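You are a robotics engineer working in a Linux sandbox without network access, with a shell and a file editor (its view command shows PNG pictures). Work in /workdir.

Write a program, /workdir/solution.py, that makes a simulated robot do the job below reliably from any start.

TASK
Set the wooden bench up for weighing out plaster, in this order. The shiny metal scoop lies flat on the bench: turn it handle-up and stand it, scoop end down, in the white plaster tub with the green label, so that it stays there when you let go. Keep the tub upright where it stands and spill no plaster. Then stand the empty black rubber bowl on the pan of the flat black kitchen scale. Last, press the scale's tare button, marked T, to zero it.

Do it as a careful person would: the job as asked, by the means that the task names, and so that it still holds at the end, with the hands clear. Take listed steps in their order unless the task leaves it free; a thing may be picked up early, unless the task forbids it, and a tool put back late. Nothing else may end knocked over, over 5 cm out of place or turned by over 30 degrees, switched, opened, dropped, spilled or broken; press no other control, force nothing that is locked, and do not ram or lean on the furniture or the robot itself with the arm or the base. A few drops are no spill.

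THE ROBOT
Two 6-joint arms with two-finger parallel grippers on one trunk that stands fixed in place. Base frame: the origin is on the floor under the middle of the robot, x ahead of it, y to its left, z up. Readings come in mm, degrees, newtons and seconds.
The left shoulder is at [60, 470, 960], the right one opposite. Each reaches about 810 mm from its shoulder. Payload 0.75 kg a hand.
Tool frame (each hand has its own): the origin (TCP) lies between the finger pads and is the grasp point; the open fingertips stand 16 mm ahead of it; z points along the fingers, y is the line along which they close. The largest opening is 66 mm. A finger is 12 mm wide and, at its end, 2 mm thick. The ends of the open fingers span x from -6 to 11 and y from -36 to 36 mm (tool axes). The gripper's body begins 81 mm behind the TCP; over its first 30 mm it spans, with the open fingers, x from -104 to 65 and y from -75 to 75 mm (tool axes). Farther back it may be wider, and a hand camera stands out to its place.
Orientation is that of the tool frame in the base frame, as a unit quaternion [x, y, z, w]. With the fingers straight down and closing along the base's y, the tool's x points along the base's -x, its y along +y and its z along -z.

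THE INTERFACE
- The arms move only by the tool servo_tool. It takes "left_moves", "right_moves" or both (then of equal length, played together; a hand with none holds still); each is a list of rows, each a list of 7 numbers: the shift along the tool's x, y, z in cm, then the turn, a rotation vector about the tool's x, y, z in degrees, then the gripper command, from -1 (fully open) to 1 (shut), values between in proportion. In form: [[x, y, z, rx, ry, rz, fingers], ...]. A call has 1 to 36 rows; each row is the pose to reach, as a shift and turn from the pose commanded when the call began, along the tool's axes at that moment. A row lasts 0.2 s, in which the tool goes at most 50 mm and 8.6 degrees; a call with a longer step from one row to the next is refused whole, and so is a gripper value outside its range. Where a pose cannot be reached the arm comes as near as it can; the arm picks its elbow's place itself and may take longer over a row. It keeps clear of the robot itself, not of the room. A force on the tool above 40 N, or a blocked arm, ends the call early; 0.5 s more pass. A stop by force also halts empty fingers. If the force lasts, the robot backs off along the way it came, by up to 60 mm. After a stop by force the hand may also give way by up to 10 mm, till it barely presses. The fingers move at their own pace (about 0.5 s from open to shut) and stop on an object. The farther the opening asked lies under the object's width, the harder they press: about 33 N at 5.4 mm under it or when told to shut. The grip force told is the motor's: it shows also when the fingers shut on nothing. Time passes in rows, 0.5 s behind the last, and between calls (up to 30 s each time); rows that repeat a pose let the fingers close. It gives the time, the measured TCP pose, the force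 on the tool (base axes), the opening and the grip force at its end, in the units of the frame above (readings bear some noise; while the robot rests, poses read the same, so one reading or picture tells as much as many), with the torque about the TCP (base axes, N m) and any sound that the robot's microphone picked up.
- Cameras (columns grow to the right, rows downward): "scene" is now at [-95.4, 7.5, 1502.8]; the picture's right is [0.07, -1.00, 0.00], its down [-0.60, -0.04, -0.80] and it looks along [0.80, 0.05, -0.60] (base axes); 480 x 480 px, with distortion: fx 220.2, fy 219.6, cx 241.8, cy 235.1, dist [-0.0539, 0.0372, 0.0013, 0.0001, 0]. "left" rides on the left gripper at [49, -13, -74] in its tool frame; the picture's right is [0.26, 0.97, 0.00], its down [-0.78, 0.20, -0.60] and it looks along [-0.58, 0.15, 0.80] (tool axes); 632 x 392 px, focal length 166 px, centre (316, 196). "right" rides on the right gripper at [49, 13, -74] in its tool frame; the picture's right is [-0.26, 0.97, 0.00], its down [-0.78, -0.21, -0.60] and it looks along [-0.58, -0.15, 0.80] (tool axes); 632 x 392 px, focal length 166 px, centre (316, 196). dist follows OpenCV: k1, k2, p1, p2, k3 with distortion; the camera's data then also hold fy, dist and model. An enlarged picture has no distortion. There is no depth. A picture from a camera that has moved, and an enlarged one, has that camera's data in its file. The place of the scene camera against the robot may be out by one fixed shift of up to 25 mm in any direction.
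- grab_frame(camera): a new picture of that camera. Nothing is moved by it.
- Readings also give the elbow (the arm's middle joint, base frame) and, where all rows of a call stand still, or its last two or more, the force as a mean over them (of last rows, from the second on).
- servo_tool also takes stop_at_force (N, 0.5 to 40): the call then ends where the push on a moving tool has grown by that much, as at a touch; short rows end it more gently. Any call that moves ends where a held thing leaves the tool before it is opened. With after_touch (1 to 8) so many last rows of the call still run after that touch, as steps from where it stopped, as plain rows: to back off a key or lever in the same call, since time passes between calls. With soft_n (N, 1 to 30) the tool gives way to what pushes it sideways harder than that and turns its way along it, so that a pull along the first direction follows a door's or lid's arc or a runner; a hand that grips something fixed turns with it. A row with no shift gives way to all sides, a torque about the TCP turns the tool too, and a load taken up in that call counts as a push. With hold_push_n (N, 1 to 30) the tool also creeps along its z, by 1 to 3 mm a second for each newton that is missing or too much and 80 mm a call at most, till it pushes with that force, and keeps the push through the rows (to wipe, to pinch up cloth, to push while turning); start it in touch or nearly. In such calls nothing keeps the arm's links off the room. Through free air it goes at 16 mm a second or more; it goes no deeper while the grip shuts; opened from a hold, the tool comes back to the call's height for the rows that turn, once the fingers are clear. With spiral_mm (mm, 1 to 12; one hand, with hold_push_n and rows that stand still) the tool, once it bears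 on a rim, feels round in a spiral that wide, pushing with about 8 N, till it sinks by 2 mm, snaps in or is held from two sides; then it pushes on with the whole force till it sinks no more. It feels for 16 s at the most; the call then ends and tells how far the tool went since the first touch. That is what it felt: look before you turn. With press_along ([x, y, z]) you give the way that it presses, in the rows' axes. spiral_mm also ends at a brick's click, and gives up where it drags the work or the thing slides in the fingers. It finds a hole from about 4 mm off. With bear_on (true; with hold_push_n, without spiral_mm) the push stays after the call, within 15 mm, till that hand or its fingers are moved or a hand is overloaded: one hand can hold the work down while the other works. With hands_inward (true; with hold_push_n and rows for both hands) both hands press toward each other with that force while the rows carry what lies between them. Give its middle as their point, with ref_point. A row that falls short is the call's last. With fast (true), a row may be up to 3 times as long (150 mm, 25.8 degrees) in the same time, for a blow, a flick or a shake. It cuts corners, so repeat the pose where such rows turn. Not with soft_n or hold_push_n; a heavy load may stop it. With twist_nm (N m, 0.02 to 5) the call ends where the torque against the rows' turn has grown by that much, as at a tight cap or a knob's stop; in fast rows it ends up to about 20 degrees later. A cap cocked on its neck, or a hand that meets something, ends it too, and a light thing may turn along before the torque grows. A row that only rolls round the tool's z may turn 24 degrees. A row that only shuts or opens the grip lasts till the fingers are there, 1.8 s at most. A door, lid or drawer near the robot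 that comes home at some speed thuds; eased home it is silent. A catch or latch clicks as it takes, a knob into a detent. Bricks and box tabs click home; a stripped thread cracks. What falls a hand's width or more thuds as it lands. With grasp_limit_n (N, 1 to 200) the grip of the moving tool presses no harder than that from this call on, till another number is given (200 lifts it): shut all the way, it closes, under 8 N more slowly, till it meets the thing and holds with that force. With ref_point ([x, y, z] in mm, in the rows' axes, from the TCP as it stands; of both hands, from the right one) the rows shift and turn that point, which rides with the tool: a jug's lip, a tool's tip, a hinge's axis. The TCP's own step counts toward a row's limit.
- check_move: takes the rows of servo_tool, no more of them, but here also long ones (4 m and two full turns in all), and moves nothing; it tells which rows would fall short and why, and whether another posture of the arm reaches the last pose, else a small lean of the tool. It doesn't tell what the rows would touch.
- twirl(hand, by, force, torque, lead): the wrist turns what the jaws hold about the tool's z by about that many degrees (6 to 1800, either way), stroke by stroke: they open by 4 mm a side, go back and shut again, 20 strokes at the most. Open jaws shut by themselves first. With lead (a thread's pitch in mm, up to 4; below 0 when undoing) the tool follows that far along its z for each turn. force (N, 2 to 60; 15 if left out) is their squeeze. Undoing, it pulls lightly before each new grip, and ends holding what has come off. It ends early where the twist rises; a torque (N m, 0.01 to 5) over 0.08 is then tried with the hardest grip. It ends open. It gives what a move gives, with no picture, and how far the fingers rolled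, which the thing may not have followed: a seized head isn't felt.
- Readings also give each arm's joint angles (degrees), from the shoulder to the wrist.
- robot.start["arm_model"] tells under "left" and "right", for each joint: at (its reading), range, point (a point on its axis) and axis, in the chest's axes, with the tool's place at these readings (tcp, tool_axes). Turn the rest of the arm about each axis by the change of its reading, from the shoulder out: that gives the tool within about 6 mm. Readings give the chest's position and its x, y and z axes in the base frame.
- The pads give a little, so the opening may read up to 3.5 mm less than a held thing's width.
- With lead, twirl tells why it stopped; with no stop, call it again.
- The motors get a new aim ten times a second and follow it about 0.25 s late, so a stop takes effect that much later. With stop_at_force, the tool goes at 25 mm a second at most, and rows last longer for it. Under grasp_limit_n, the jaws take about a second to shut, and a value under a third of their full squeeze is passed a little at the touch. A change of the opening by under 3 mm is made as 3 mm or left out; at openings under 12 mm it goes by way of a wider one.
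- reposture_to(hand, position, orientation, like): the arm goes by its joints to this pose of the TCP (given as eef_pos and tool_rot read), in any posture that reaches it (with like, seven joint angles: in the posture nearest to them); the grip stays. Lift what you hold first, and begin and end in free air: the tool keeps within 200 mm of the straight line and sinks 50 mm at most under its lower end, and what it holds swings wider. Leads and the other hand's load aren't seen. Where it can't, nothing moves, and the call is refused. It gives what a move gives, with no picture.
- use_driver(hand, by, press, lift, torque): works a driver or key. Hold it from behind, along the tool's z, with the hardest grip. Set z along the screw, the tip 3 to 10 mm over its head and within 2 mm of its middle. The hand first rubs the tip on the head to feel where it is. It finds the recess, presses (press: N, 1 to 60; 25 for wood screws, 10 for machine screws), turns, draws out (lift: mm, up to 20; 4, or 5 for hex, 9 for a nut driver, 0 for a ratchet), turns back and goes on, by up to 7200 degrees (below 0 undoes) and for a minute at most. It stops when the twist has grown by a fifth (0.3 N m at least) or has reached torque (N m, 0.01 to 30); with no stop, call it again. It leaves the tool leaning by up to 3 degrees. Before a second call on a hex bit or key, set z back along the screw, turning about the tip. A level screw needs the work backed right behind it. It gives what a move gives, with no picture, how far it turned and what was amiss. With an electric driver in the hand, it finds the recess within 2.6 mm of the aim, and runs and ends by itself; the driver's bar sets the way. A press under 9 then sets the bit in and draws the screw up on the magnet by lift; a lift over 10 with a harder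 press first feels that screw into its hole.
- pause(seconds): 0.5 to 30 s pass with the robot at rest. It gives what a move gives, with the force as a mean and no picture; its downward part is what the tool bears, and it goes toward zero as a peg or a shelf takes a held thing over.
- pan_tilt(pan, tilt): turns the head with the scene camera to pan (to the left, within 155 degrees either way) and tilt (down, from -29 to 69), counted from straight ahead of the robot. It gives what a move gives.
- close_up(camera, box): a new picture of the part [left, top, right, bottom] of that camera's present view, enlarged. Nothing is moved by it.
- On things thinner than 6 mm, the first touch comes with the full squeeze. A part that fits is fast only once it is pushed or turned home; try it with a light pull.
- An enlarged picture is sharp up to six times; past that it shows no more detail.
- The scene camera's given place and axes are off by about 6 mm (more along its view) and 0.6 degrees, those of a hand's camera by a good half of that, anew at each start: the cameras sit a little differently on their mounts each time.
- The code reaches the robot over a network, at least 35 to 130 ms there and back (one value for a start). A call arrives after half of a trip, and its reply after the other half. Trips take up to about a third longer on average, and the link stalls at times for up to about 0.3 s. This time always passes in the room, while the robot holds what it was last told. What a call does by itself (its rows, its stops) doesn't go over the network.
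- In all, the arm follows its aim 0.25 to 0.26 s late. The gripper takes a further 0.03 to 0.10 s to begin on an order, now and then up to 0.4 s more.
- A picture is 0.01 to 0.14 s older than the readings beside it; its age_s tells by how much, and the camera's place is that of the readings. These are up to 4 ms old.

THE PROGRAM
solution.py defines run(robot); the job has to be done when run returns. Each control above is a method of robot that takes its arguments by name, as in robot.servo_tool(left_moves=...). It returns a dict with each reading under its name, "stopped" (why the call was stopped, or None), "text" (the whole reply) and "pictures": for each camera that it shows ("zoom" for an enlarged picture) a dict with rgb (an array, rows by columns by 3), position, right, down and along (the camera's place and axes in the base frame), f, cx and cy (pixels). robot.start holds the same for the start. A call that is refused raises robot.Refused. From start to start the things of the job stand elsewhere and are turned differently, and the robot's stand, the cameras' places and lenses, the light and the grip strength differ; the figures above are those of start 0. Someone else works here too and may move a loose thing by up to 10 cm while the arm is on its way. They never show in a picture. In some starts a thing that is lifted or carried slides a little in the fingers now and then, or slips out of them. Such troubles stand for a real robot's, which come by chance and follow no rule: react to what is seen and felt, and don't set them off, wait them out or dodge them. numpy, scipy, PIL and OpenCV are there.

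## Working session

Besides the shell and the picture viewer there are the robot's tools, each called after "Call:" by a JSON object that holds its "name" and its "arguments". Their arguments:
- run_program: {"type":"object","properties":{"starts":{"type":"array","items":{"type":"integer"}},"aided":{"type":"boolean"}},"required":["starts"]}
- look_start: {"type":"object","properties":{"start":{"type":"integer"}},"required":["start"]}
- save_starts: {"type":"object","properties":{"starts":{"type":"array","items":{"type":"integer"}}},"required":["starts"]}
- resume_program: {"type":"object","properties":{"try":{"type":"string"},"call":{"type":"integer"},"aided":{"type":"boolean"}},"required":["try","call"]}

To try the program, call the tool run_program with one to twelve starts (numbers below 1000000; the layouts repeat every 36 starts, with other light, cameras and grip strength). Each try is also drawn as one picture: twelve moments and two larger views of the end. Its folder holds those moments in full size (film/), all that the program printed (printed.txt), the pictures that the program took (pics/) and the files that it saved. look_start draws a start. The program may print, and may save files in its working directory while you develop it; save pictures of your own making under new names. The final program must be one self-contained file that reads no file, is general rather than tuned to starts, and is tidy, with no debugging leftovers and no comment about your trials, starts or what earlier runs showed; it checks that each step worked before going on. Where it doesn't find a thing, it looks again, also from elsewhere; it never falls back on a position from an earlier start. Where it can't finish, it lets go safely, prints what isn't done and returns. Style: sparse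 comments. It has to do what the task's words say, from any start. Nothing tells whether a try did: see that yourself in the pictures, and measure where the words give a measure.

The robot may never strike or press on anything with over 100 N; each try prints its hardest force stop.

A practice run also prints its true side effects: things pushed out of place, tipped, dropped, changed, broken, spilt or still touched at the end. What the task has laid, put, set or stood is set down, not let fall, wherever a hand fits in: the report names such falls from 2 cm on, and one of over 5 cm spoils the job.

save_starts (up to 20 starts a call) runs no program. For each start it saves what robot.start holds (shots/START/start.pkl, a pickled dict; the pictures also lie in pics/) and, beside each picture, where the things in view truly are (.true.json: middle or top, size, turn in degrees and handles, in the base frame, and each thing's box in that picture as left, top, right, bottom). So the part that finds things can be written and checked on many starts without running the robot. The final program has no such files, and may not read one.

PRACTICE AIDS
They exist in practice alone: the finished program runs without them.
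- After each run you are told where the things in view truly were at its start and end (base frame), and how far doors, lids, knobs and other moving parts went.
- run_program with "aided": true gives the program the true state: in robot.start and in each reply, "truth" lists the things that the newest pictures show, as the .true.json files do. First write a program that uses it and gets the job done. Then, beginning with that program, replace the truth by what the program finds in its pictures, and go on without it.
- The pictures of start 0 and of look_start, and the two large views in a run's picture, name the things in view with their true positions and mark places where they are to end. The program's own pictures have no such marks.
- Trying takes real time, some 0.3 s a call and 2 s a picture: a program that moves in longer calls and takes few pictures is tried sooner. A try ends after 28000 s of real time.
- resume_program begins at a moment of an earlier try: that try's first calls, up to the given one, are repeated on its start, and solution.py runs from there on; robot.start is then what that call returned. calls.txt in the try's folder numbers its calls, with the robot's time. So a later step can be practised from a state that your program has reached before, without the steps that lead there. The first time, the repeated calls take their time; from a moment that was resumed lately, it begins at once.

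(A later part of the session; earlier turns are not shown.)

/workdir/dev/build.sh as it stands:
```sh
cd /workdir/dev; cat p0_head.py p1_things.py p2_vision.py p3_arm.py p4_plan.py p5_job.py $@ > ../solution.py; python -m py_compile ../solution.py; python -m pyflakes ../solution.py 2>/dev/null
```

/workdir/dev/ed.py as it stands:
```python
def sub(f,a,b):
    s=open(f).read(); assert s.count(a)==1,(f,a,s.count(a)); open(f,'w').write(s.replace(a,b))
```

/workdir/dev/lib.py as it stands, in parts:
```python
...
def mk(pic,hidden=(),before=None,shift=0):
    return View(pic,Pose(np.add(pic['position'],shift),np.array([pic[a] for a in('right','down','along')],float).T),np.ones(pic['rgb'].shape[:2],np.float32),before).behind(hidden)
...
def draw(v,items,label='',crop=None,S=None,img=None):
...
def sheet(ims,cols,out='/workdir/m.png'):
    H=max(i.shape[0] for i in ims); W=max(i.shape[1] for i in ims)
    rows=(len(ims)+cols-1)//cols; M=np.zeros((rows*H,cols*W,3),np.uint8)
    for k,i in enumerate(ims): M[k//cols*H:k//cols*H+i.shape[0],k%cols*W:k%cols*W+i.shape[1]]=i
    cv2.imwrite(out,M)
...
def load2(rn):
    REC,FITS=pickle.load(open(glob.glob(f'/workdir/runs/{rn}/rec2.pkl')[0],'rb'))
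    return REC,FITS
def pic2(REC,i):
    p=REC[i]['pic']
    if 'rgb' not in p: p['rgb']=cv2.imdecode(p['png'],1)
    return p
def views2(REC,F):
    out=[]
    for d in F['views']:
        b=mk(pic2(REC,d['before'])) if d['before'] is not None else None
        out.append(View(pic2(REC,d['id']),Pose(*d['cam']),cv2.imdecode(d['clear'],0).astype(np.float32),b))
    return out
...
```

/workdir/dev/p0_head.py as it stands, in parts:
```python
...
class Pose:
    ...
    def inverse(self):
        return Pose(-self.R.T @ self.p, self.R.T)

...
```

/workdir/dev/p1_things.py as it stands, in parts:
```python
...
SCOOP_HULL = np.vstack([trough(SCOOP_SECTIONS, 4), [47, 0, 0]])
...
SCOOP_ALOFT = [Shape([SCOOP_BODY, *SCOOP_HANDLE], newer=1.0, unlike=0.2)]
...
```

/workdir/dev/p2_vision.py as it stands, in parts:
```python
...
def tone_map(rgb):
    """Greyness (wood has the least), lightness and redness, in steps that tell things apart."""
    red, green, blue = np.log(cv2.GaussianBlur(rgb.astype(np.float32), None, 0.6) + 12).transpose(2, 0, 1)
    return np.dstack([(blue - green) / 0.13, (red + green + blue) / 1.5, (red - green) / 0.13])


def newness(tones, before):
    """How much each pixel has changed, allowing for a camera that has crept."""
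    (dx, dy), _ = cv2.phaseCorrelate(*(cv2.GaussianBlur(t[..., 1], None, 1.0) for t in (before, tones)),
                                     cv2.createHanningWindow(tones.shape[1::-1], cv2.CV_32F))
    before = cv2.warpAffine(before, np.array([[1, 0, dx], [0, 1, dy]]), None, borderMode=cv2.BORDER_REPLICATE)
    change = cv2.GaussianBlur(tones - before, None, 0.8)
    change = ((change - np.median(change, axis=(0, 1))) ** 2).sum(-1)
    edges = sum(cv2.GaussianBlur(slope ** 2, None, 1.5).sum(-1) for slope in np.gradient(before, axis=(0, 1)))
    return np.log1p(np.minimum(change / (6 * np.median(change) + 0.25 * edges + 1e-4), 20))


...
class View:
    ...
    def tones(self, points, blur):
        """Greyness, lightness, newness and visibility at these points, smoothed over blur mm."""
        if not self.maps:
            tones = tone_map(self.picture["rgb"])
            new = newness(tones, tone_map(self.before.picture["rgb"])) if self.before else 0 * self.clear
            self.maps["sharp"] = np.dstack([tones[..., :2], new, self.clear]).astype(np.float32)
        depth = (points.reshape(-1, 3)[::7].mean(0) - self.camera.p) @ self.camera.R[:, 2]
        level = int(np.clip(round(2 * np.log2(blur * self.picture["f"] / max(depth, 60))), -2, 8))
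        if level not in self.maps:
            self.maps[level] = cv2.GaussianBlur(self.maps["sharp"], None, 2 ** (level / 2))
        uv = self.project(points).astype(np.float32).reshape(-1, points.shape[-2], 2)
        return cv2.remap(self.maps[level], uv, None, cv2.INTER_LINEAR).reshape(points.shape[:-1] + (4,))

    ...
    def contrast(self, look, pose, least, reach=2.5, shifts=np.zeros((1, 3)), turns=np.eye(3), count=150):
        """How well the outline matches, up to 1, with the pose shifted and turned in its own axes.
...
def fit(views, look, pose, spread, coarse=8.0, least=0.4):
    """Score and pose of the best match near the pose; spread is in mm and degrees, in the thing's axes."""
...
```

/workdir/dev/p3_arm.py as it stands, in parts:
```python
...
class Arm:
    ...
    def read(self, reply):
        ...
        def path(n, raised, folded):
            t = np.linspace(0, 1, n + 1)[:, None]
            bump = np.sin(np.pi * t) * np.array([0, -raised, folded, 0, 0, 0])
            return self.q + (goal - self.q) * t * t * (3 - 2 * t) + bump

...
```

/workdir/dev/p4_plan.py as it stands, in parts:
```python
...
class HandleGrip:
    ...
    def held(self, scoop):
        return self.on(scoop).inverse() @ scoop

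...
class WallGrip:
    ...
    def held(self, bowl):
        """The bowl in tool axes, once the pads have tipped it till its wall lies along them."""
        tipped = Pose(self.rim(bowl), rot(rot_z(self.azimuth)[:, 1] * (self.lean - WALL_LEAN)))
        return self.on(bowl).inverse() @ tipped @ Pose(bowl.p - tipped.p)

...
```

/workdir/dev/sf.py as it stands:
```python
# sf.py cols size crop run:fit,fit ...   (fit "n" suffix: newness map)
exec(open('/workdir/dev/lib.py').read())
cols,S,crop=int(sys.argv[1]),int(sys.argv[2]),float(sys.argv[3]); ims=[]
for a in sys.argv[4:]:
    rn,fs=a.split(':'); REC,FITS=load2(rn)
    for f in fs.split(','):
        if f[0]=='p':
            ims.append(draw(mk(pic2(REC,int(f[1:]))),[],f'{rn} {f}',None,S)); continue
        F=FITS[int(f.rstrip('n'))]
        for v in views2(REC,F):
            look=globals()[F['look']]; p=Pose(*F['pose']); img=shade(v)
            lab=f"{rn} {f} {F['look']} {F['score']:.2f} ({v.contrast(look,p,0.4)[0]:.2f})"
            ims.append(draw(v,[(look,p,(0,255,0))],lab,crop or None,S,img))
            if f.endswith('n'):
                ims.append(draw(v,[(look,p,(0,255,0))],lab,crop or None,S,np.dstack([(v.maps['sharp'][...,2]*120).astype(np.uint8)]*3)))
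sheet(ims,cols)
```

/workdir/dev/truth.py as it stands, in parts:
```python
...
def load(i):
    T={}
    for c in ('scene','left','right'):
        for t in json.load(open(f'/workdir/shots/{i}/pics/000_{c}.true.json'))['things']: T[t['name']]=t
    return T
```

```bash
cd /workdir/dev; for r in 031_start94 031_start95; do echo $r; grep -E "scoop_stands|lower_scoop|held_scoop<" ../runs/$r/log.txt | sed -e 's/ q \[.*\]//' -e 's/\.0\([],]\)/\1/g' -e 's/  */ /g' -e 's/ bowl (.*//' | grep -v "feel<" | cut -c1-200 | head -40; done
```

```text
031_start94
33 None pic 14 views<held_scoop<line_up scoop ([523, 97, 1118], 119, 120, [[506, 130, 1172]]) tub ([525, 95, 930], -105, 0, None)
 fit 34 views<held_scoop<line_up TUB 0.79 [534.2 81.2 880. ] d [ 0.2 -0. 0. ] [0. 0. 0.]
34 None pic 15 views<held_scoop<line_up scoop ([523, 97, 1118], 119, 120, [[506, 130, 1172]]) tub ([525, 95, 930], -105, 0, None)
 fit 35 views<held_scoop<line_up TUB 0.69 [512.8 108.1 882.8] d [-0. 0.9 -0.4] [ 0.4 -0.2 -0. ]
 fit 36 held_scoop<line_up<stand_scoop SCOOP_ALOFT 0.6 [ 510.4 134. 1177.4] d [-6.5 23.3 4. ] [ 20.4 -24.1 1.7]
38 None pic 16 views<held_scoop<line_up scoop ([520, 105, 1095], 132, 97, [[515, 116, 1160]]) tub ([525, 95, 930], -105, 0, None)
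 fit 37 views<held_scoop<line_up TUB 0.75 [534.1 81.2 880. ] d [-0. 0. 0.] [0. 0. 0.]
39 None pic 17 views<held_scoop<line_up scoop ([520, 105, 1095], 132, 97, [[515, 116, 1160]]) tub ([525, 95, 930], -105, 0, None)
 fit 38 views<held_scoop<line_up TUB 0.61 [513.2 108.4 882.4] d [ 0.4 0.3 -0.3] [-0.1 -0.3 -0. ]
 fit 39 held_scoop<line_up<stand_scoop SCOOP_ALOFT 0.54 [ 515.1 114.4 1172.2] d [-0.1 4.3 5.2] [ 1.4 -0.5 -2.6]
 fit 40 held_scoop<line_up<stand_scoop SCOOP_ALOFT 0.51 [ 523.9 116.7 1173.8] d [ 8.8 -2. 13.1] [ 2.7 19.5 -0.6]
 fit 41 held_scoop<line_up<stand_scoop SCOOP_ALOFT 0.54 [ 511.4 111.7 1172. ] d [-4.1 11.8 2. ] [ 1.7 -19.2 0. ]
 fit 42 held_scoop<line_up<stand_scoop SCOOP_ALOFT 0.52 [ 530.3 121.2 1179.3] d [14.8 -3.5 27.4] [ 3.7 37.9 -0.8]
44 None pic 18 views<held_scoop<line_up scoop ([514, 106, 1087], 93, 98, [[514, 120, 1151]]) tub ([525, 95, 930], -105, 0, None)
 fit 43 views<held_scoop<line_up TUB 0.74 [534.2 81.2 880. ] d [ 0. -0. 0.] [0. 0. 0.]
45 None pic 19 views<held_scoop<line_up scoop ([514, 106, 1087], 93, 98, [[514, 120, 1151]]) tub ([525, 95, 930], -105, 0, None)
 fit 44 views<held_scoop<line_up TUB 0.61 [513.1 108.5 882.3] d [-0. 0.1 -0.1] [-0. 0.1 -0. ]
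 fit 45 held_scoop<line_up<stand_scoop SCOOP_ALOFT 0.49 [ 506.6 115.6 1174.4] d [-3.3 1.3 11.2] [1. 0.4 1.3]
 fit 46 held_scoop<line_up<stand_scoop SCOOP_ALOFT 0.51 [ 517.1 120. 1173.7] d [ 7.5 -4.3 17.9] [ 1.4 19. 0.8]
 fit 47 held_scoop<line_up<stand_scoop SCOOP_ALOFT 0.49 [ 502.6 114.7 1182. ] d [-7.6 12.5 15.2] [ 1.7 -18.7 0.9]
 fit 48 held_scoop<line_up<stand_scoop SCOOP_ALOFT 0.45 [ 512.7 123.3 1146.7] d [ 3.4 -8. 1.5] [ 1.9 31.9 -5.8]
48 None pic 20 views<held_scoop<line_up scoop ([514, 94, 1078], 139, 96, [[508, 104, 1142]]) tub ([525, 95, 930], -105, 0, None)
 fit 49 views<held_scoop<line_up TUB 0.74 [534.1 81.2 880. ] d [-0. 0. 0.] [0. 0. 0.]
49 None pic 21 views<held_scoop<line_up scoop ([514, 94, 1078], 139, 96, [[508, 104, 1142]]) tub ([525, 95, 930], -105, 0, None)
 fit 50 views<held_scoop<line_up TUB 0.6 [513. 108.1 882.3] d [-0.1 -0.3 -0. ] [-0.3 0.1 -0. ]
 fit 51 held_scoop<line_up<stand_scoop SCOOP_ALOFT 0.49 [ 513.4 103.1 1175.8] d [-3.2 -8.9 9.6] [-0.6 2. 2.6]
 fit 52 held_scoop<line_up<stand_scoop SCOOP_ALOFT 0.48 [ 520.5 109.5 1175.8] d [ 3.2 -16.2 19.1] [-0.1 19.1 1. ]
 fit 53 held_scoop<line_up<stand_scoop SCOOP_ALOFT 0.49 [ 497.4 98.7 1173.4] d [-19.1 2.9 2.9] [ -0.8 -17.6 0.4]
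 fit 54 held_scoop<line_up<stand_scoop SCOOP_ALOFT 0.38 [ 516.5 118.4 1128.4] d [ -2. -16.8 -14.7] [ 0.6 22.7 -0. ]
50 74.4 reach<lower_scoop<stand_scoop left [ 526.8 100.7 1106.3] w 12.2 F [-26.7, 12.1, -14] 
60 88.0 fingers<lower_scoop<stand_scoop left [ 527.2 101.4 1028.2] w 30.0 F [3.7, -1, 8.4] 
61 89.8 fingers<lower_scoop<stand_scoop left [ 527.6 101.2 1027.8] w 65.9 F [17.4, -7.7, 7.5] 
62 92.2 lower_scoop<stand_scoop left [ 524.6 162.6 1116. ] w 65.9 F [-1.1, -0.6, -8.2] 
65 None pic 22 views<scoop_stands<stand_scoop scoop ([513, 122, 981], 117, 113, [[502, 149, 1040]]) tub ([525, 96, 930], -105, 0, None)
 fit 55 views<scoop_stands<stand_scoop TUB 0.75 [533.8 81.8 880. ] d [-0.3 0.5 0. ] [0. 0. 0.]
66 None pic 23 views<scoop_stands<stand_scoop scoop ([513, 122, 981], 117, 113, [[502, 149, 1040]]) tub ([525, 96, 930], -105, 0, None)
 fit 56 views<scoop_stands<stand_scoop TUB 0.59 [512.8 109.1 882.6] d [-0.2 1. 0.3] [ 0.6 -0.1 0. ]
 fit 57 scoop_stands<stand_scoop SCOOP_ALOFT 0.36 [ 491.6 141.2 1043.8] d [-24.2 31. -8.5] [ -1.3 -21.4 0.5]
 fit 58 scoop_stands<stand_scoop SCOOP_ALOFT 0.29 [ 493.6 134.4 1033.5] d [-11.6 43.8 -18.8] [ 4.2 0.9 25.6]
 fit 59 scoop_stands<stand_scoop SCOOP_ALOFT 0.19 [ 585.1 134.2 1042.6] d [49.6 34.7 -9.7] [ 4.9 -5.6 7.8]
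031_start95
34 None pic 14 views<held_scoop<line_up scoop ([524, 146, 1117], 144, 95, [[518, 154, 1182]]) tub ([532, 143, 930], 160, 0, None)
 fit 34 views<held_scoop<line_up TUB 0.85 [545.6 150. 880. ] d [-0. -0.1 0. ] [0. 0. 0.]
35 None pic 15 views<held_scoop<line_up scoop ([524, 146, 1117], 143, 95, [[518, 154, 1182]]) tub ([532, 143, 930], 160, 0, None)
 fit 35 views<held_scoop<line_up TUB 0.64 [529.3 142.8 880.2] d [-0.5 -0.7 0.3] [-0.4 0.1 0. ]
 fit 36 held_scoop<line_up<stand_scoop SCOOP_ALOFT 0.66 [ 517.6 154.4 1178.5] d [-0.9 -0.7 1.1] [ 6.1 0.3 -0.9]
36 62.5 reach<lower_scoop<stand_scoop left [ 521.8 152.5 1132.7] w 16.6 F [0.6, -1.8, 4.3] 
49 79.9 fingers<lower_scoop<stand_scoop left [ 524.7 152.7 1029.7] w 29.5 F [2.8, -1, 1.5] 
50 81.2 fingers<lower_scoop<stand_scoop left [ 524.9 152.6 1030.1] w 65.5 F [0.7, -1, 1.4] 
51 83.6 lower_scoop<stand_scoop left [ 491.6 225.6 1092. ] w 65.5 F [8.2, -3.9, -2.9] 
54 None pic 16 views<scoop_stands<stand_scoop scoop ([513, 166, 984], 133, 110, [[497, 187, 1044]]) tub ([532, 143, 930], 160, 0, None)
 fit 37 views<scoop_stands<stand_scoop TUB 0.85 [545.5 150.1 880. ] d [-0.1 0.1 0. ] [0. 0. 0.]
55 None pic 17 views<scoop_stands<stand_scoop scoop ([513, 166, 984], 133, 110, [[497, 187, 1044]]) tub ([532, 143, 930], 160, 0, None)
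 fit 38 views<scoop_stands<stand_scoop TUB 0.54 [529.4 143.3 880.7] d [0. 0.5 0.4] [-0.2 0.1 0. ]
 fit 39 scoop_stands<stand_scoop SCOOP_ALOFT 0.38 [ 489.9 175.9 1047.3] d [-29.9 21. -5. ] [ 11.6 -19. 0.5]
 fit 40 scoop_stands<stand_scoop SCOOP_ALOFT 0.36 [ 488.1 173.9 1050.3] d [-28.5 41.1 -2. ] [-7.7 4.4 29. ]
 fit 41 scoop_stands<stand_scoop SCOOP_ALOFT 0.25 [ 604.8 225.7 1038.4] d [ 62.9 73.9 -13.9] [-8.7 -1.6 12.2]
 fit 42 scoop_stands<stand_scoop SCOOP_ALOFT 0.17 [ 547.5 124.6 1054. ] d [ 8.8 -5. 1.7] [ 0.1 11. -1. ]
```

```bash
cd /workdir/dev; python sf.py 4 330 0 031_start94:57n,45n 031_start95:39n
```

```text
(no output)
```

View /workdir/m.png

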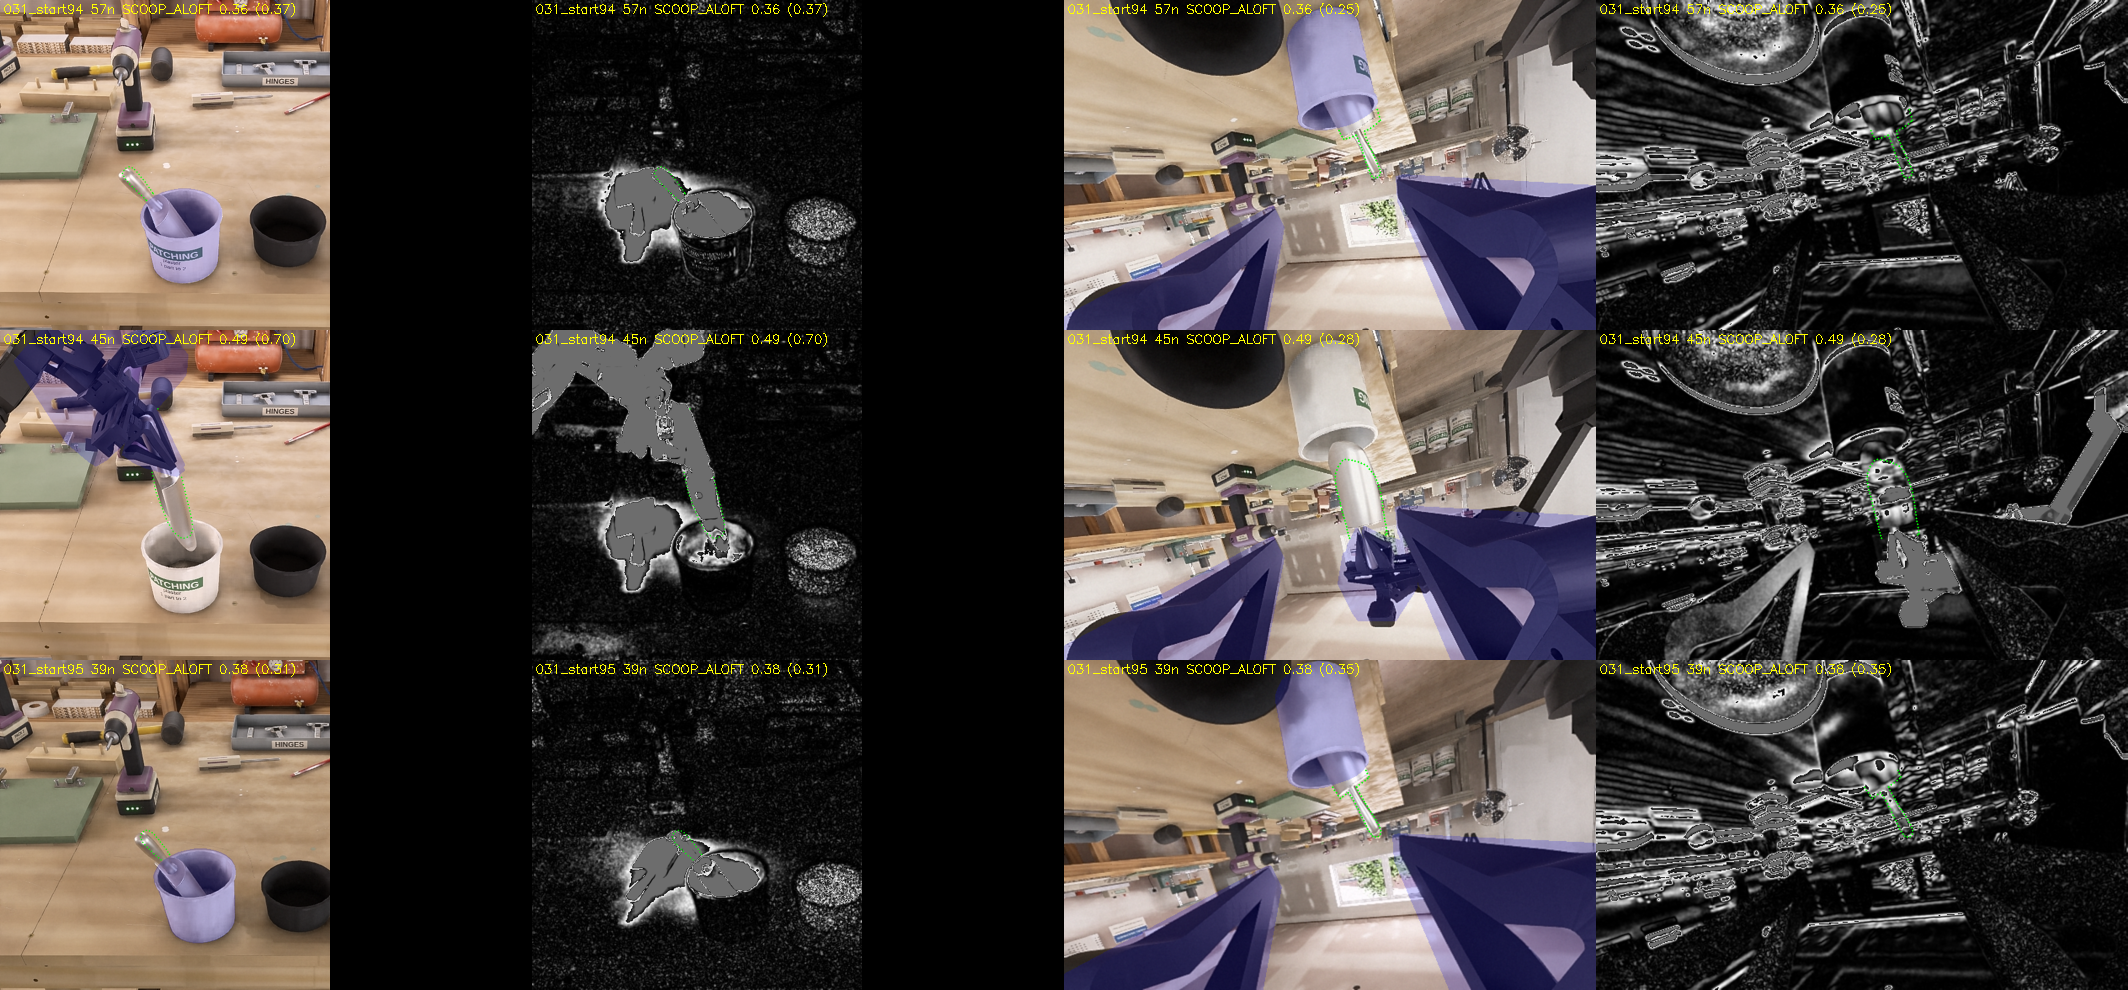

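```bash
cd /workdir/dev; export OMP_NUM_THREADS=1 OPENBLAS_NUM_THREADS=1; ls ../runs/*/rec2.pkl | wc -l; du -sh ../runs; cat > t23.py <<'E'
# extract the tub-watch fits of all runs into one small file each
exec(open('/workdir/dev/lib.py').read())
os.makedirs('/workdir/dev/watch',exist_ok=True)
for f in sorted(glob.glob('/workdir/runs/*/rec2.pkl')):
    rn=f.split('/')[3]
    if os.path.exists(f'watch/{rn}.pkl'): continue
    REC,FITS=load2(rn); seen=set(); out=[]; need=set()
    for k,F in enumerate(FITS):
        if F['look']=='SCOOP_ALOFT':
            key=tuple(d['id'] for d in F['views'])
            if key in seen: continue
            seen.add(key); F['k']=k; out.append(F)
            for d in F['views']: need|={d['id'],d['before']}
            F['tubs']=[G for G in FITS[:k] if G['look']=='TUB'][-2:]
            b=[d['before'] for d in F['views']]
            F['bg']=[[G for G in FITS if G['look']=='TUB' and G['views'][0]['id']==i][0] for i in b] if None not in b else None
            i0=[j for j,G in enumerate(FITS) if G is F['bg'][0]][0] if F['bg'] else k
            F['lying']=[G for G in FITS[:i0] if G['look'] in('SCOOP','SCOOP_UPTURNED') and G['tag'].startswith('search_scene')][-2:]
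    pickle.dump(({i:REC[i] for i in need if i is not None},out),open(f'watch/{rn}.pkl','wb'))
    print(rn,[(F['tag'][:5],round(float(F['score']),2)) for F in out])
E
python t23.py
```

```text
49
2.2G	../runs
009_start0 []
009_start12 []Traceback (most recent call last):
  File "/workdir/dev/t23.py", line 16, in <module>
    F['bg']=[[G for G in FITS if G['look']=='TUB' and G['views'][0]['id']==i][0] for i in b] if None not in b else None
             ~~~~~~~~~~~~~~~~~~~~~~~~~~~~~~~~~~~~~~~~~~~~~~~~~~~~~~~~~~~~~~~~^^^
IndexError: list index out of range
```

```bash
cd /workdir/dev; export OMP_NUM_THREADS=1 OPENBLAS_NUM_THREADS=1; ls ../runs/*/rec2.pkl | cut -d/ -f3 | tr '\n' ' '; python - <<'E'
from ed import sub
sub('t23.py',"F['bg']=[[G for G in FITS if G['look']=='TUB' and G['views'][0]['id']==i][0] for i in b] if None not in b else None","F['bg']=[([G for G in FITS if G['look']=='TUB' and G['views'][0]['id']==i]+[None])[0] for i in b]\n            if None in F['bg']: F['bg']=None")
E
python t23.py
```

```text
009_start0 009_start12 010_start0 010_start12 011_start0 011_start14 011_start21 011_start25 012_start11 012_start15 012_start19 012_start28 012_start31 012_start6 013_start19 013_start6 014_start11 014_start28 016_start15 016_start31 016_start32 016_start5 027_start36 027_start38 027_start39 027_start40 027_start44 027_start45 027_start46 027_start49 027_start52 027_start53 027_start55 027_start56 028_start55 029_start55 030_start55 031_start73 031_start78 031_start79 031_start84 031_start86 031_start90 031_start93 031_start94 031_start95 031_start96 031_start98 031_start99 010_start0 [('held_', 0.49), ('held_', 0.39), ('held_', 0.42), ('held_', 0.4), ('scoop', 0.53)]
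010_start12 [('held_', 0.54), ('held_', 0.54), ('scoop', 0.65)]
011_start0 []
011_start14 []
011_start21 []
011_start25 []
012_start11 []
012_start15 []
012_start19 []
012_start28 []
012_start31 []
012_start6 []
013_start19 [('held_', 0.58), ('held_', 0.54), ('scoop', 0.53)]
013_start6 [('held_', 0.53), ('held_', 0.49), ('scoop', 0.66)]
014_start11 [('held_', 0.58), ('held_', 0.53), ('scoop', 0.64)]
014_start28 [('held_', 0.71), ('held_', 0.67), ('scoop', 0.73)]
016_start15 [('held_', 0.67), ('held_', 0.59), ('scoop', 0.59)]
016_start31 [('scoop', 0.15), ('scoop', 0.16)]
016_start32 [('held_', 0.77), ('held_', 0.73), ('scoop', 0.79)]
016_start5 [('held_', 0.75), ('held_', 0.68), ('scoop', 0.72)]
027_start36 [('held_', 0.67), ('held_', 0.66), ('scoop', 0.66)]
027_start38 [('held_', 0.61), ('held_', 0.63), ('scoop', 0.65)]
027_start39 [('held_', 0.74), ('held_', 0.65), ('scoop', 0.67)]
027_start40 [('held_', 0.67), ('held_', 0.68), ('held_', 0.68), ('scoop', 0.71)]
027_start44 [('held_', 0.68), ('held_', 0.64), ('scoop', 0.59)]
027_start45 [('held_', 0.58), ('held_', 0.58), ('scoop', 0.52)]
027_start46 [('held_', 0.64), ('held_', 0.65), ('scoop', 0.58)]
027_start49 [('held_', 0.74), ('held_', 0.77), ('scoop', 0.8)]
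027_start52 [('held_', 0.62), ('held_', 0.56), ('scoop', 0.57)]
027_start53 [('held_', 0.71), ('held_', 0.6), ('held_', 0.63), ('scoop', 0.75)]
027_start55 [('held_', 0.72), ('held_', 0.68), ('scoop', 0.81)]
027_start56 [('held_', 0.7), ('held_', 0.73), ('scoop', 0.71)]
028_start55 []
029_start55 []
030_start55 []
031_start73 [('held_', 0.69), ('held_', 0.65), ('scoop', 0.72)]
031_start78 [('held_', 0.74), ('held_', 0.71), ('scoop', 0.77)]
031_start79 [('scoop', 0.19), ('held_', 0.7), ('held_', 0.69), ('scoop', 0.75)]
031_start84 [('held_', 0.75), ('held_', 0.76), ('scoop', 0.77)]
031_start86 [('held_', 0.7), ('held_', 0.7), ('scoop', 0.74)]
031_start90 [('held_', 0.66), ('held_', 0.67), ('scoop', 0.75)]
031_start93 [('held_', 0.69), ('held_', 0.41), ('held_', 0.77), ('held_', 0.74), ('held_', 0.75), ('scoop', 0.77)]
031_start94 [('held_', 0.6), ('held_', 0.54), ('held_', 0.49), ('held_', 0.49), ('scoop', 0.36)]
031_start95 [('held_', 0.66), ('scoop', 0.38)]
031_start96 [('held_', 0.72), ('held_', 0.66), ('scoop', 0.72)]
031_start98 [('held_', 0.58), ('held_', 0.56), ('scoop', 0.42)]
031_start99 [('held_', 0.69), ('held_', 0.65), ('scoop', 0.6)]
```

```bash
cd /workdir/dev; export OMP_NUM_THREADS=1 OPENBLAS_NUM_THREADS=1; cat > t24.py <<'E'
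# t24.py part [runs...] : refit the tub-watch pictures with the present code
exec(open('/workdir/dev/lib.py').read())
part=sys.argv[1]
files=[f for f in sorted(glob.glob('watch/*.pkl')) if f[6:9]>='013']
if part in '01': files=files[int(part)::2]
else: files=[f for f in files if any(a in f for a in sys.argv[2:])]
ims=[]
def prep(REC,F):
    vs=views2(REC,F)
    for v,G in zip(vs,F['bg']):
        v.before.clear=cv2.imdecode(G['views'][0]['clear'],0).astype(np.float32)
    if 'erase' in globals() or hasattr(View,'without'):
        L=max(F['lying'],key=lambda G:G['score']) if F['lying'] else None
        if L: vs[0].before=vs[0].before.without(Pose(*L['pose'])(SCOOP_HULL))
    return vs
def err(REC,F,p):
    T=REC[F['views'][1]['id']]['truth']; s,t=T['flour scoop'],T['plaster tub']
    c=np.array(s['centre'])-[*t['centre'][:2],880]; h=np.array(s['handles'][0])-[*t['centre'][:2],880]
    v=views2(REC,F)[0]; G=F['tubs'][0]
    tub=(Pose(*F['views'][0]['cam'])@mk(pic2(REC,F['views'][0]['id'])).camera.inverse()@Pose(*G['pose'])).p
    tip=h+(c-h)/np.linalg.norm(c-h)*174; 
    return p([3.5,0,0])-tub-h, p([-170.5,0,-10.5])-tub-tip
for f in files:
    REC,FS=pickle.load(open(f,'rb')); line=f[6:-4].ljust(12)
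    for F in FS:
        if not F['bg']: continue
        vs=prep(REC,F); a,k=F['args']
        s,p=fit(vs,SCOOP_ALOFT,Pose(*F['prior']),*a,**k)
        e0,e1=err(REC,F,Pose(*F['pose'])),err(REC,F,p)
        per=[v.contrast(SCOOP_ALOFT,p,0.3)[0] for v in vs]
        line+=f" | {F['tag'][0]} {F['score']:.2f}>{s:.2f} ({per[0]:.1f} {per[1]:.1f}) {np.linalg.norm(e0[1]):.0f}>{np.linalg.norm(e1[1]):.0f}"
        if part=='show' and (F['tag'][0]=='s' or os.environ.get('ALL')):
            for v in vs:
                ims.append(draw(v,[(SCOOP_ALOFT,p,(0,255,0))],f[6:-4],None,300,np.dstack([np.clip(v.maps['sharp'][...,2]*80,0,255).astype(np.uint8)]*3)))
    print(line,flush=True)
if ims: sheet(ims,4)
E
cp p2_vision.py /tmp/p2_before.py
python - <<'E'
from ed import sub
sub('p2_vision.py','''def newness(tones, before):
    """How much each pixel has changed, allowing for a camera that has crept."""
    (dx, dy), _ = cv2.phaseCorrelate(*(cv2.GaussianBlur(t[..., 1], None, 1.0) for t in (before, tones)),
                                     cv2.createHanningWindow(tones.shape[1::-1], cv2.CV_32F))
    before = cv2.warpAffine(before, np.array([[1, 0, dx], [0, 1, dy]]), None, borderMode=cv2.BORDER_REPLICATE)
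    change''','''def overlaid(before, now, clear):
    """An earlier picture, warped to make up for a camera that has crept since."""
    old, new = (cv2.cvtColor(rgb, cv2.COLOR_RGB2GRAY) for rgb in (before, now))
    corners = cv2.goodFeaturesToTrack(old, 400, 0.01, 8, mask=cv2.erode(clear.astype(np.uint8), np.ones((21, 21))))
    if corners is None or len(corners) < 20:
        return before
    moved, _, _ = cv2.calcOpticalFlowPyrLK(old, new, corners, None)
    warp, _ = cv2.findHomography(corners, moved, cv2.RANSAC, 1.0)
    return before if warp is None else cv2.warpPerspective(before, warp, old.shape[::-1], borderMode=cv2.BORDER_REPLICATE)


def newness(tones, before):
    """How much each pixel has changed."""
    change''')
sub('p2_vision.py','''            tones = tone_map(self.picture["rgb"])
            new = newness(tones, tone_map(self.before.picture["rgb"])) if self.before else 0 * self.clear
''','''            tones, new = tone_map(self.picture["rgb"]), 0 * self.clear
            if self.before:
                new = newness(tones, tone_map(overlaid(self.before.picture["rgb"], self.picture["rgb"], self.clear)))
''')
E
(python t24.py 0 > /tmp/a0.txt &  python t24.py 1 > /tmp/a1.txt; wait); sort /tmp/a0.txt /tmp/a1.txt
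```

```text
013_start19 
013_start6  
014_start11  | h 0.58>0.57 (0.5 0.7) 7>7 | h 0.53>0.54 (0.4 0.7) 8>10 | s 0.64>0.65 (0.7 0.6) 22>23
014_start28  | h 0.71>0.71 (0.7 0.7) 7>7 | h 0.67>0.67 (0.7 0.6) 9>9 | s 0.73>0.73 (0.8 0.7) 14>14
016_start15  | h 0.67>0.68 (0.7 0.7) 6>6 | h 0.59>0.60 (0.6 0.6) 7>8 | s 0.59>0.62 (0.7 0.5) 9>35
016_start31  | s 0.15>0.14 (0.2 0.1) 133>139 | s 0.16>0.17 (0.1 0.2) 971>971
016_start32  | h 0.77>0.76 (0.8 0.7) 10>10 | h 0.73>0.73 (0.8 0.7) 7>7 | s 0.79>0.80 (0.8 0.8) 16>16
016_start5   | h 0.75>0.77 (0.8 0.8) 8>8 | h 0.68>0.68 (0.7 0.7) 6>6 | s 0.72>0.73 (0.8 0.7) 22>22
027_start36  | h 0.67>0.70 (0.8 0.6) 7>6 | h 0.66>0.68 (0.7 0.7) 6>6 | s 0.66>0.70 (0.7 0.7) 5>4
027_start38  | h 0.61>0.62 (0.7 0.6) 6>6 | h 0.63>0.64 (0.7 0.6) 7>7 | s 0.65>0.67 (0.7 0.7) 16>15
027_start39  | h 0.74>0.76 (0.8 0.7) 5>5 | h 0.65>0.68 (0.7 0.7) 5>5 | s 0.67>0.77 (0.8 0.7) 18>19
027_start40  | h 0.67>0.68 (0.7 0.7) 8>8 | h 0.68>0.69 (0.8 0.6) 10>9 | h 0.68>0.69 (0.8 0.6) 7>7 | s 0.71>0.72 (0.7 0.8) 11>12
027_start44  | h 0.68>0.73 (0.7 0.7) 10>9 | h 0.64>0.74 (0.7 0.8) 5>6 | s 0.59>0.73 (0.8 0.7) 23>15
027_start45  | h 0.58>0.70 (0.8 0.6) 9>7 | h 0.58>0.69 (0.8 0.6) 5>5 | s 0.52>0.63 (0.6 0.7) 20>16
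027_start46  | h 0.64>0.66 (0.6 0.7) 6>6 | h 0.65>0.67 (0.7 0.7) 5>6 | s 0.58>0.74 (0.8 0.7) 28>17
027_start49  | h 0.74>0.74 (0.8 0.7) 6>6 | h 0.77>0.78 (0.8 0.8) 5>5 | s 0.80>0.80 (0.9 0.7) 10>9
027_start52  | h 0.62>0.72 (0.8 0.7) 6>6 | h 0.56>0.66 (0.7 0.6) 10>7 | s 0.57>0.71 (0.8 0.6) 18>17
027_start53  | h 0.71>0.70 (0.7 0.7) 9>9 | h 0.60>0.61 (0.5 0.7) 6>8 | h 0.63>0.60 (0.6 0.6) 6>5 | s 0.75>0.77 (0.8 0.7) 6>6
027_start55  | h 0.72>0.72 (0.8 0.7) 12>12 | h 0.68>0.69 (0.7 0.7) 6>6 | s 0.81>0.81 (0.8 0.8) 12>11
027_start56  | h 0.70>0.69 (0.7 0.7) 4>4 | h 0.73>0.73 (0.7 0.8) 6>6 | s 0.71>0.72 (0.8 0.7) 16>17
028_start55 
029_start55 
030_start55 
031_start73  | h 0.69>0.69 (0.7 0.7) 3>3 | h 0.65>0.65 (0.6 0.7) 5>5 | s 0.72>0.72 (0.8 0.7) 5>5
031_start78  | h 0.74>0.75 (0.7 0.7) 6>6 | h 0.71>0.71 (0.7 0.7) 7>7 | s 0.77>0.78 (0.8 0.8) 17>17
031_start79  | s 0.19>0.18 (0.2 0.1) 118>121 | h 0.70>0.70 (0.6 0.8) 4>7 | h 0.69>0.69 (0.7 0.7) 8>7 | s 0.75>0.75 (0.7 0.8) 13>14
031_start84  | h 0.75>0.76 (0.8 0.7) 8>7 | h 0.76>0.77 (0.8 0.7) 5>5 | s 0.77>0.77 (0.9 0.7) 15>15
031_start86  | h 0.70>0.71 (0.7 0.7) 5>5 | h 0.70>0.72 (0.8 0.7) 6>6 | s 0.74>0.77 (0.8 0.7) 12>11
031_start90  | h 0.66>0.67 (0.6 0.7) 7>7 | h 0.67>0.67 (0.5 0.8) 6>7 | s 0.75>0.75 (0.7 0.8) 12>11
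031_start93  | h 0.69>0.75 (0.8 0.7) 25>21 | h 0.41>0.42 (0.5 0.3) 18>18 | h 0.77>0.77 (0.8 0.7) 7>8 | h 0.74>0.75 (0.8 0.7) 7>6 | h 0.75>0.76 (0.8 0.7) 7>7 | s 0.77>0.79 (0.9 0.7) 13>14
031_start94  | h 0.60>0.63 (0.7 0.5) 8>10 | h 0.54>0.57 (0.8 0.4) 17>19 | h 0.49>0.56 (0.7 0.4) 25>23 | h 0.49>0.56 (0.8 0.4) 37>34 | s 0.36>0.51 (0.4 0.6) 27>9
031_start95  | h 0.66>0.75 (0.8 0.7) 7>6 | s 0.38>0.55 (0.4 0.7) 21>18
031_start96  | h 0.72>0.74 (0.7 0.7) 6>4 | h 0.66>0.67 (0.7 0.6) 9>9 | s 0.72>0.76 (0.8 0.7) 9>12
031_start98  | h 0.58>0.72 (0.8 0.6) 10>4 | h 0.56>0.73 (0.8 0.7) 6>5 | s 0.42>0.68 (0.7 0.7) 102>22
031_start99  | h 0.69>0.70 (0.8 0.6) 9>9 | h 0.65>0.67 (0.7 0.6) 8>9 | s 0.60>0.79 (0.9 0.7) 18>15
```

```bash
cd /workdir/dev; export OMP_NUM_THREADS=1 OPENBLAS_NUM_THREADS=1; ALL=1 python t24.py show 031_start94
```

```text
031_start94  | h 0.60>0.63 (0.7 0.5) 8>10 | h 0.54>0.57 (0.8 0.4) 17>19 | h 0.49>0.56 (0.7 0.4) 25>23 | h 0.49>0.56 (0.8 0.4) 37>34 | s 0.36>0.51 (0.4 0.6) 27>9
```

View /workdir/m.png

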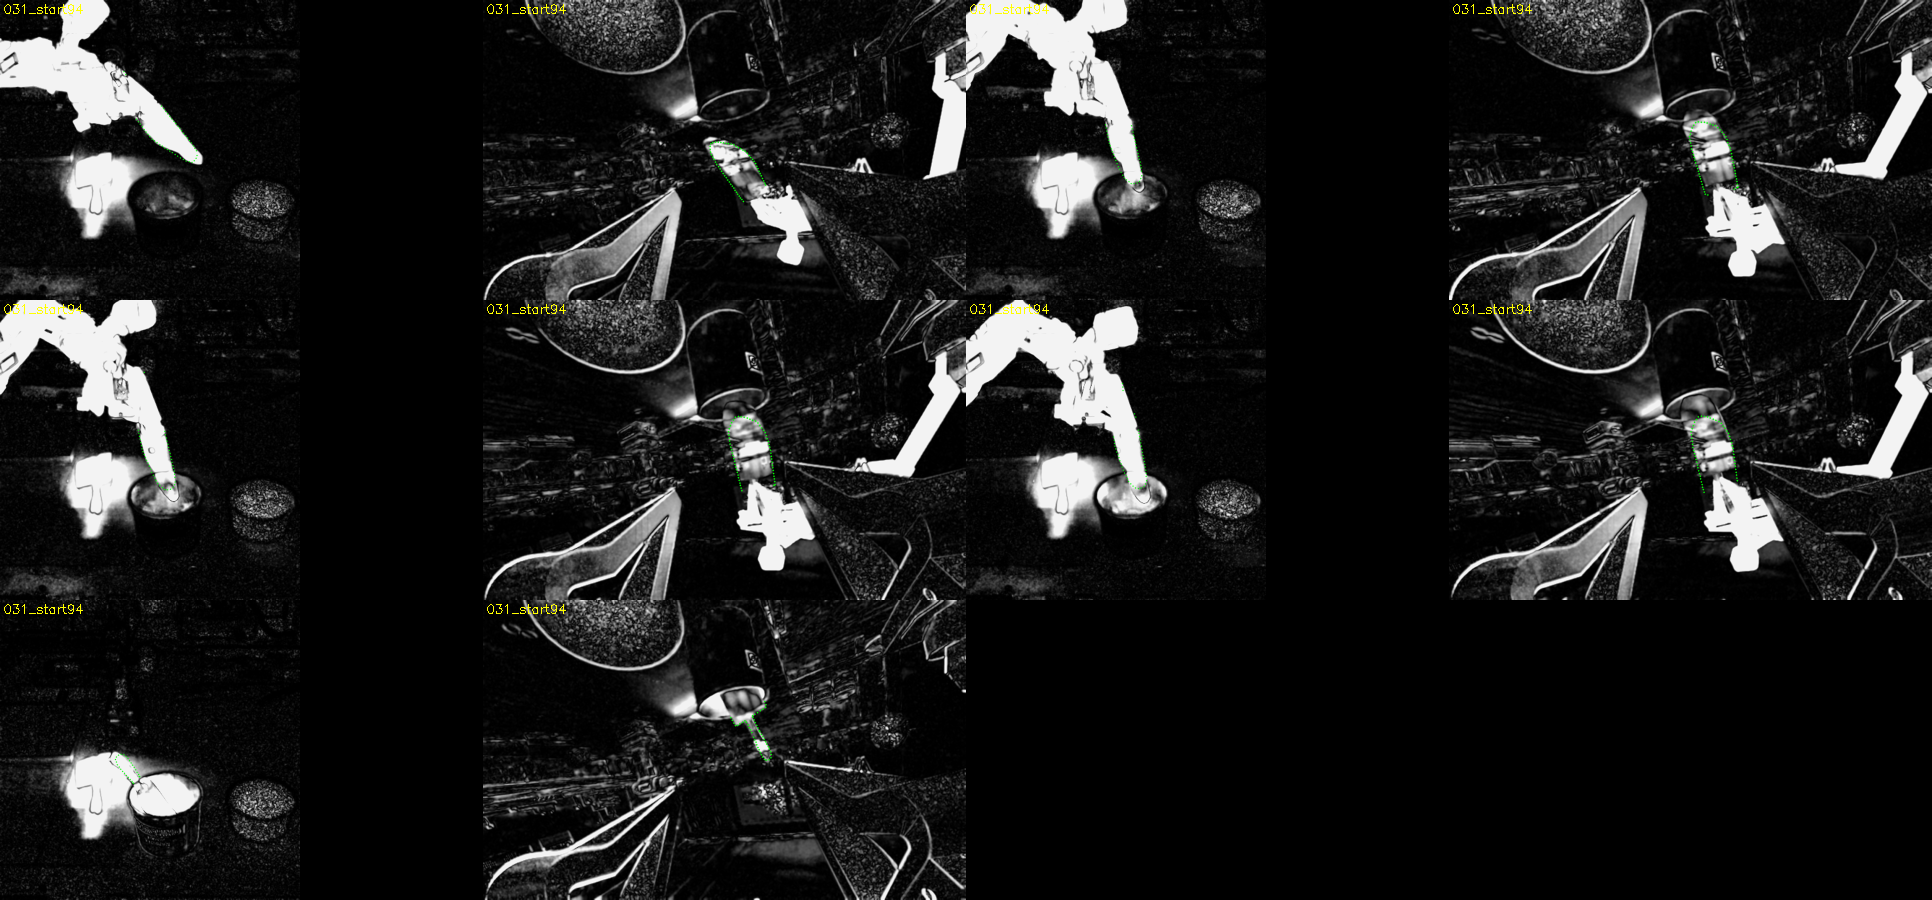

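```bash
cd /workdir/dev; export OMP_NUM_THREADS=1 OPENBLAS_NUM_THREADS=1; cat > t25.py <<'E'
exec(open('/workdir/dev/lib.py').read())
for f in sorted(glob.glob('watch/*.pkl')):
    if f[6:9]<'016': continue
    REC,FS=pickle.load(open(f,'rb')); line=f[6:-4].ljust(12)
    for F in FS:
        if F['tag'][0]!='h' or not F['bg']: continue
        r=REC[F['views'][1]['id']]; a=[a for a in r['arms'].values() if a[3]][0]
        tool=Pose(a[0],a[1]); held=Pose(*a[3]); p=Pose(*F['pose'])
        T=r['truth']; s,t=T['flour scoop'],T['plaster tub']
        c=np.array(s['centre']); h=np.array(s['handles'][0])
        true=(tool.p[2]-h[2])/((h-c)[2]/np.linalg.norm(h-c))+3.5
        line+=f" | prior {held.inverse().p[0]:.0f} fit {p.inverse()(tool.p)[0]:.0f} true {true:.0f} w {a[2]:.0f}"
    if '|' in line: print(line)
E
python t25.py
```

```text
016_start15  | prior -22 fit -16 true -15 w 14 | prior -16 fit -19 true -13 w 14
016_start32  | prior -19 fit -16 true -15 w 17 | prior -16 fit -16 true -14 w 17
016_start5   | prior -23 fit -24 true -27 w 16 | prior -24 fit -25 true -27 w 16
027_start36  | prior -20 fit -22 true -21 w 16 | prior -22 fit -19 true -22 w 16
027_start38  | prior -19 fit -23 true -23 w 16 | prior -23 fit -22 true -23 w 16
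027_start39  | prior -21 fit -13 true -16 w 13 | prior -13 fit -12 true -15 w 13
027_start40  | prior -23 fit -25 true -24 w 14 | prior -25 fit -27 true -20 w 14 | prior -27 fit -25 true -21 w 14
027_start44  | prior -19 fit -16 true -15 w 14 | prior -16 fit -16 true -15 w 14
027_start45  | prior -16 fit -12 true -12 w 16 | prior -12 fit -14 true -13 w 16
027_start46  | prior -17 fit -6 true -7 w 15 | prior -6 fit -5 true -7 w 15
027_start49  | prior -21 fit -27 true -25 w 14 | prior -27 fit -26 true -27 w 14
027_start52  | prior -22 fit -16 true -17 w 16 | prior -16 fit -19 true -17 w 16
027_start53  | prior -21 fit -36 true -34 w 17 | prior -36 fit -33 true -30 w 16 | prior -33 fit -33 true -29 w 16
027_start55  | prior -20 fit -22 true -22 w 15 | prior -22 fit -22 true -22 w 15
027_start56  | prior -19 fit -14 true -13 w 16 | prior -14 fit -14 true -14 w 16
031_start73  | prior -17 fit -11 true -9 w 14 | prior -11 fit -11 true -9 w 14
031_start78  | prior -20 fit -26 true -28 w 16 | prior -26 fit -26 true -30 w 16
031_start79  | prior -22 fit -9 true -7 w 16 | prior -9 fit -9 true -7 w 16
031_start84  | prior -15 fit -21 true -21 w 13 | prior -21 fit -21 true -22 w 13
031_start86  | prior -16 fit -18 true -14 w 13 | prior -18 fit -20 true -16 w 13
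031_start90  | prior -18 fit -10 true -12 w 14 | prior -10 fit -18 true -14 w 14
031_start93  | prior -15 fit -26 true -6 w 12 | prior -26 fit -26 true -16 w 12 | prior -20 fit -23 true -24 w 16 | prior -23 fit -22 true -22 w 14 | prior -22 fit -22 true -23 w 14
031_start94  | prior -16 fit -29 true -14 w 12 | prior -29 fit -34 true -18 w 12 | prior -34 fit -45 true -17 w 12 | prior -46 fit -55 true -17 w 12
031_start95  | prior -22 fit -23 true -23 w 17
031_start96  | prior -19 fit -17 true -11 w 15 | prior -17 fit -20 true -12 w 15
031_start98  | prior -15 fit -5 true -13 w 15 | prior -9 fit -9 true -13 w 15
031_start99  | prior -20 fit -20 true -22 w 15 | prior -20 fit -22 true -22 w 15
```

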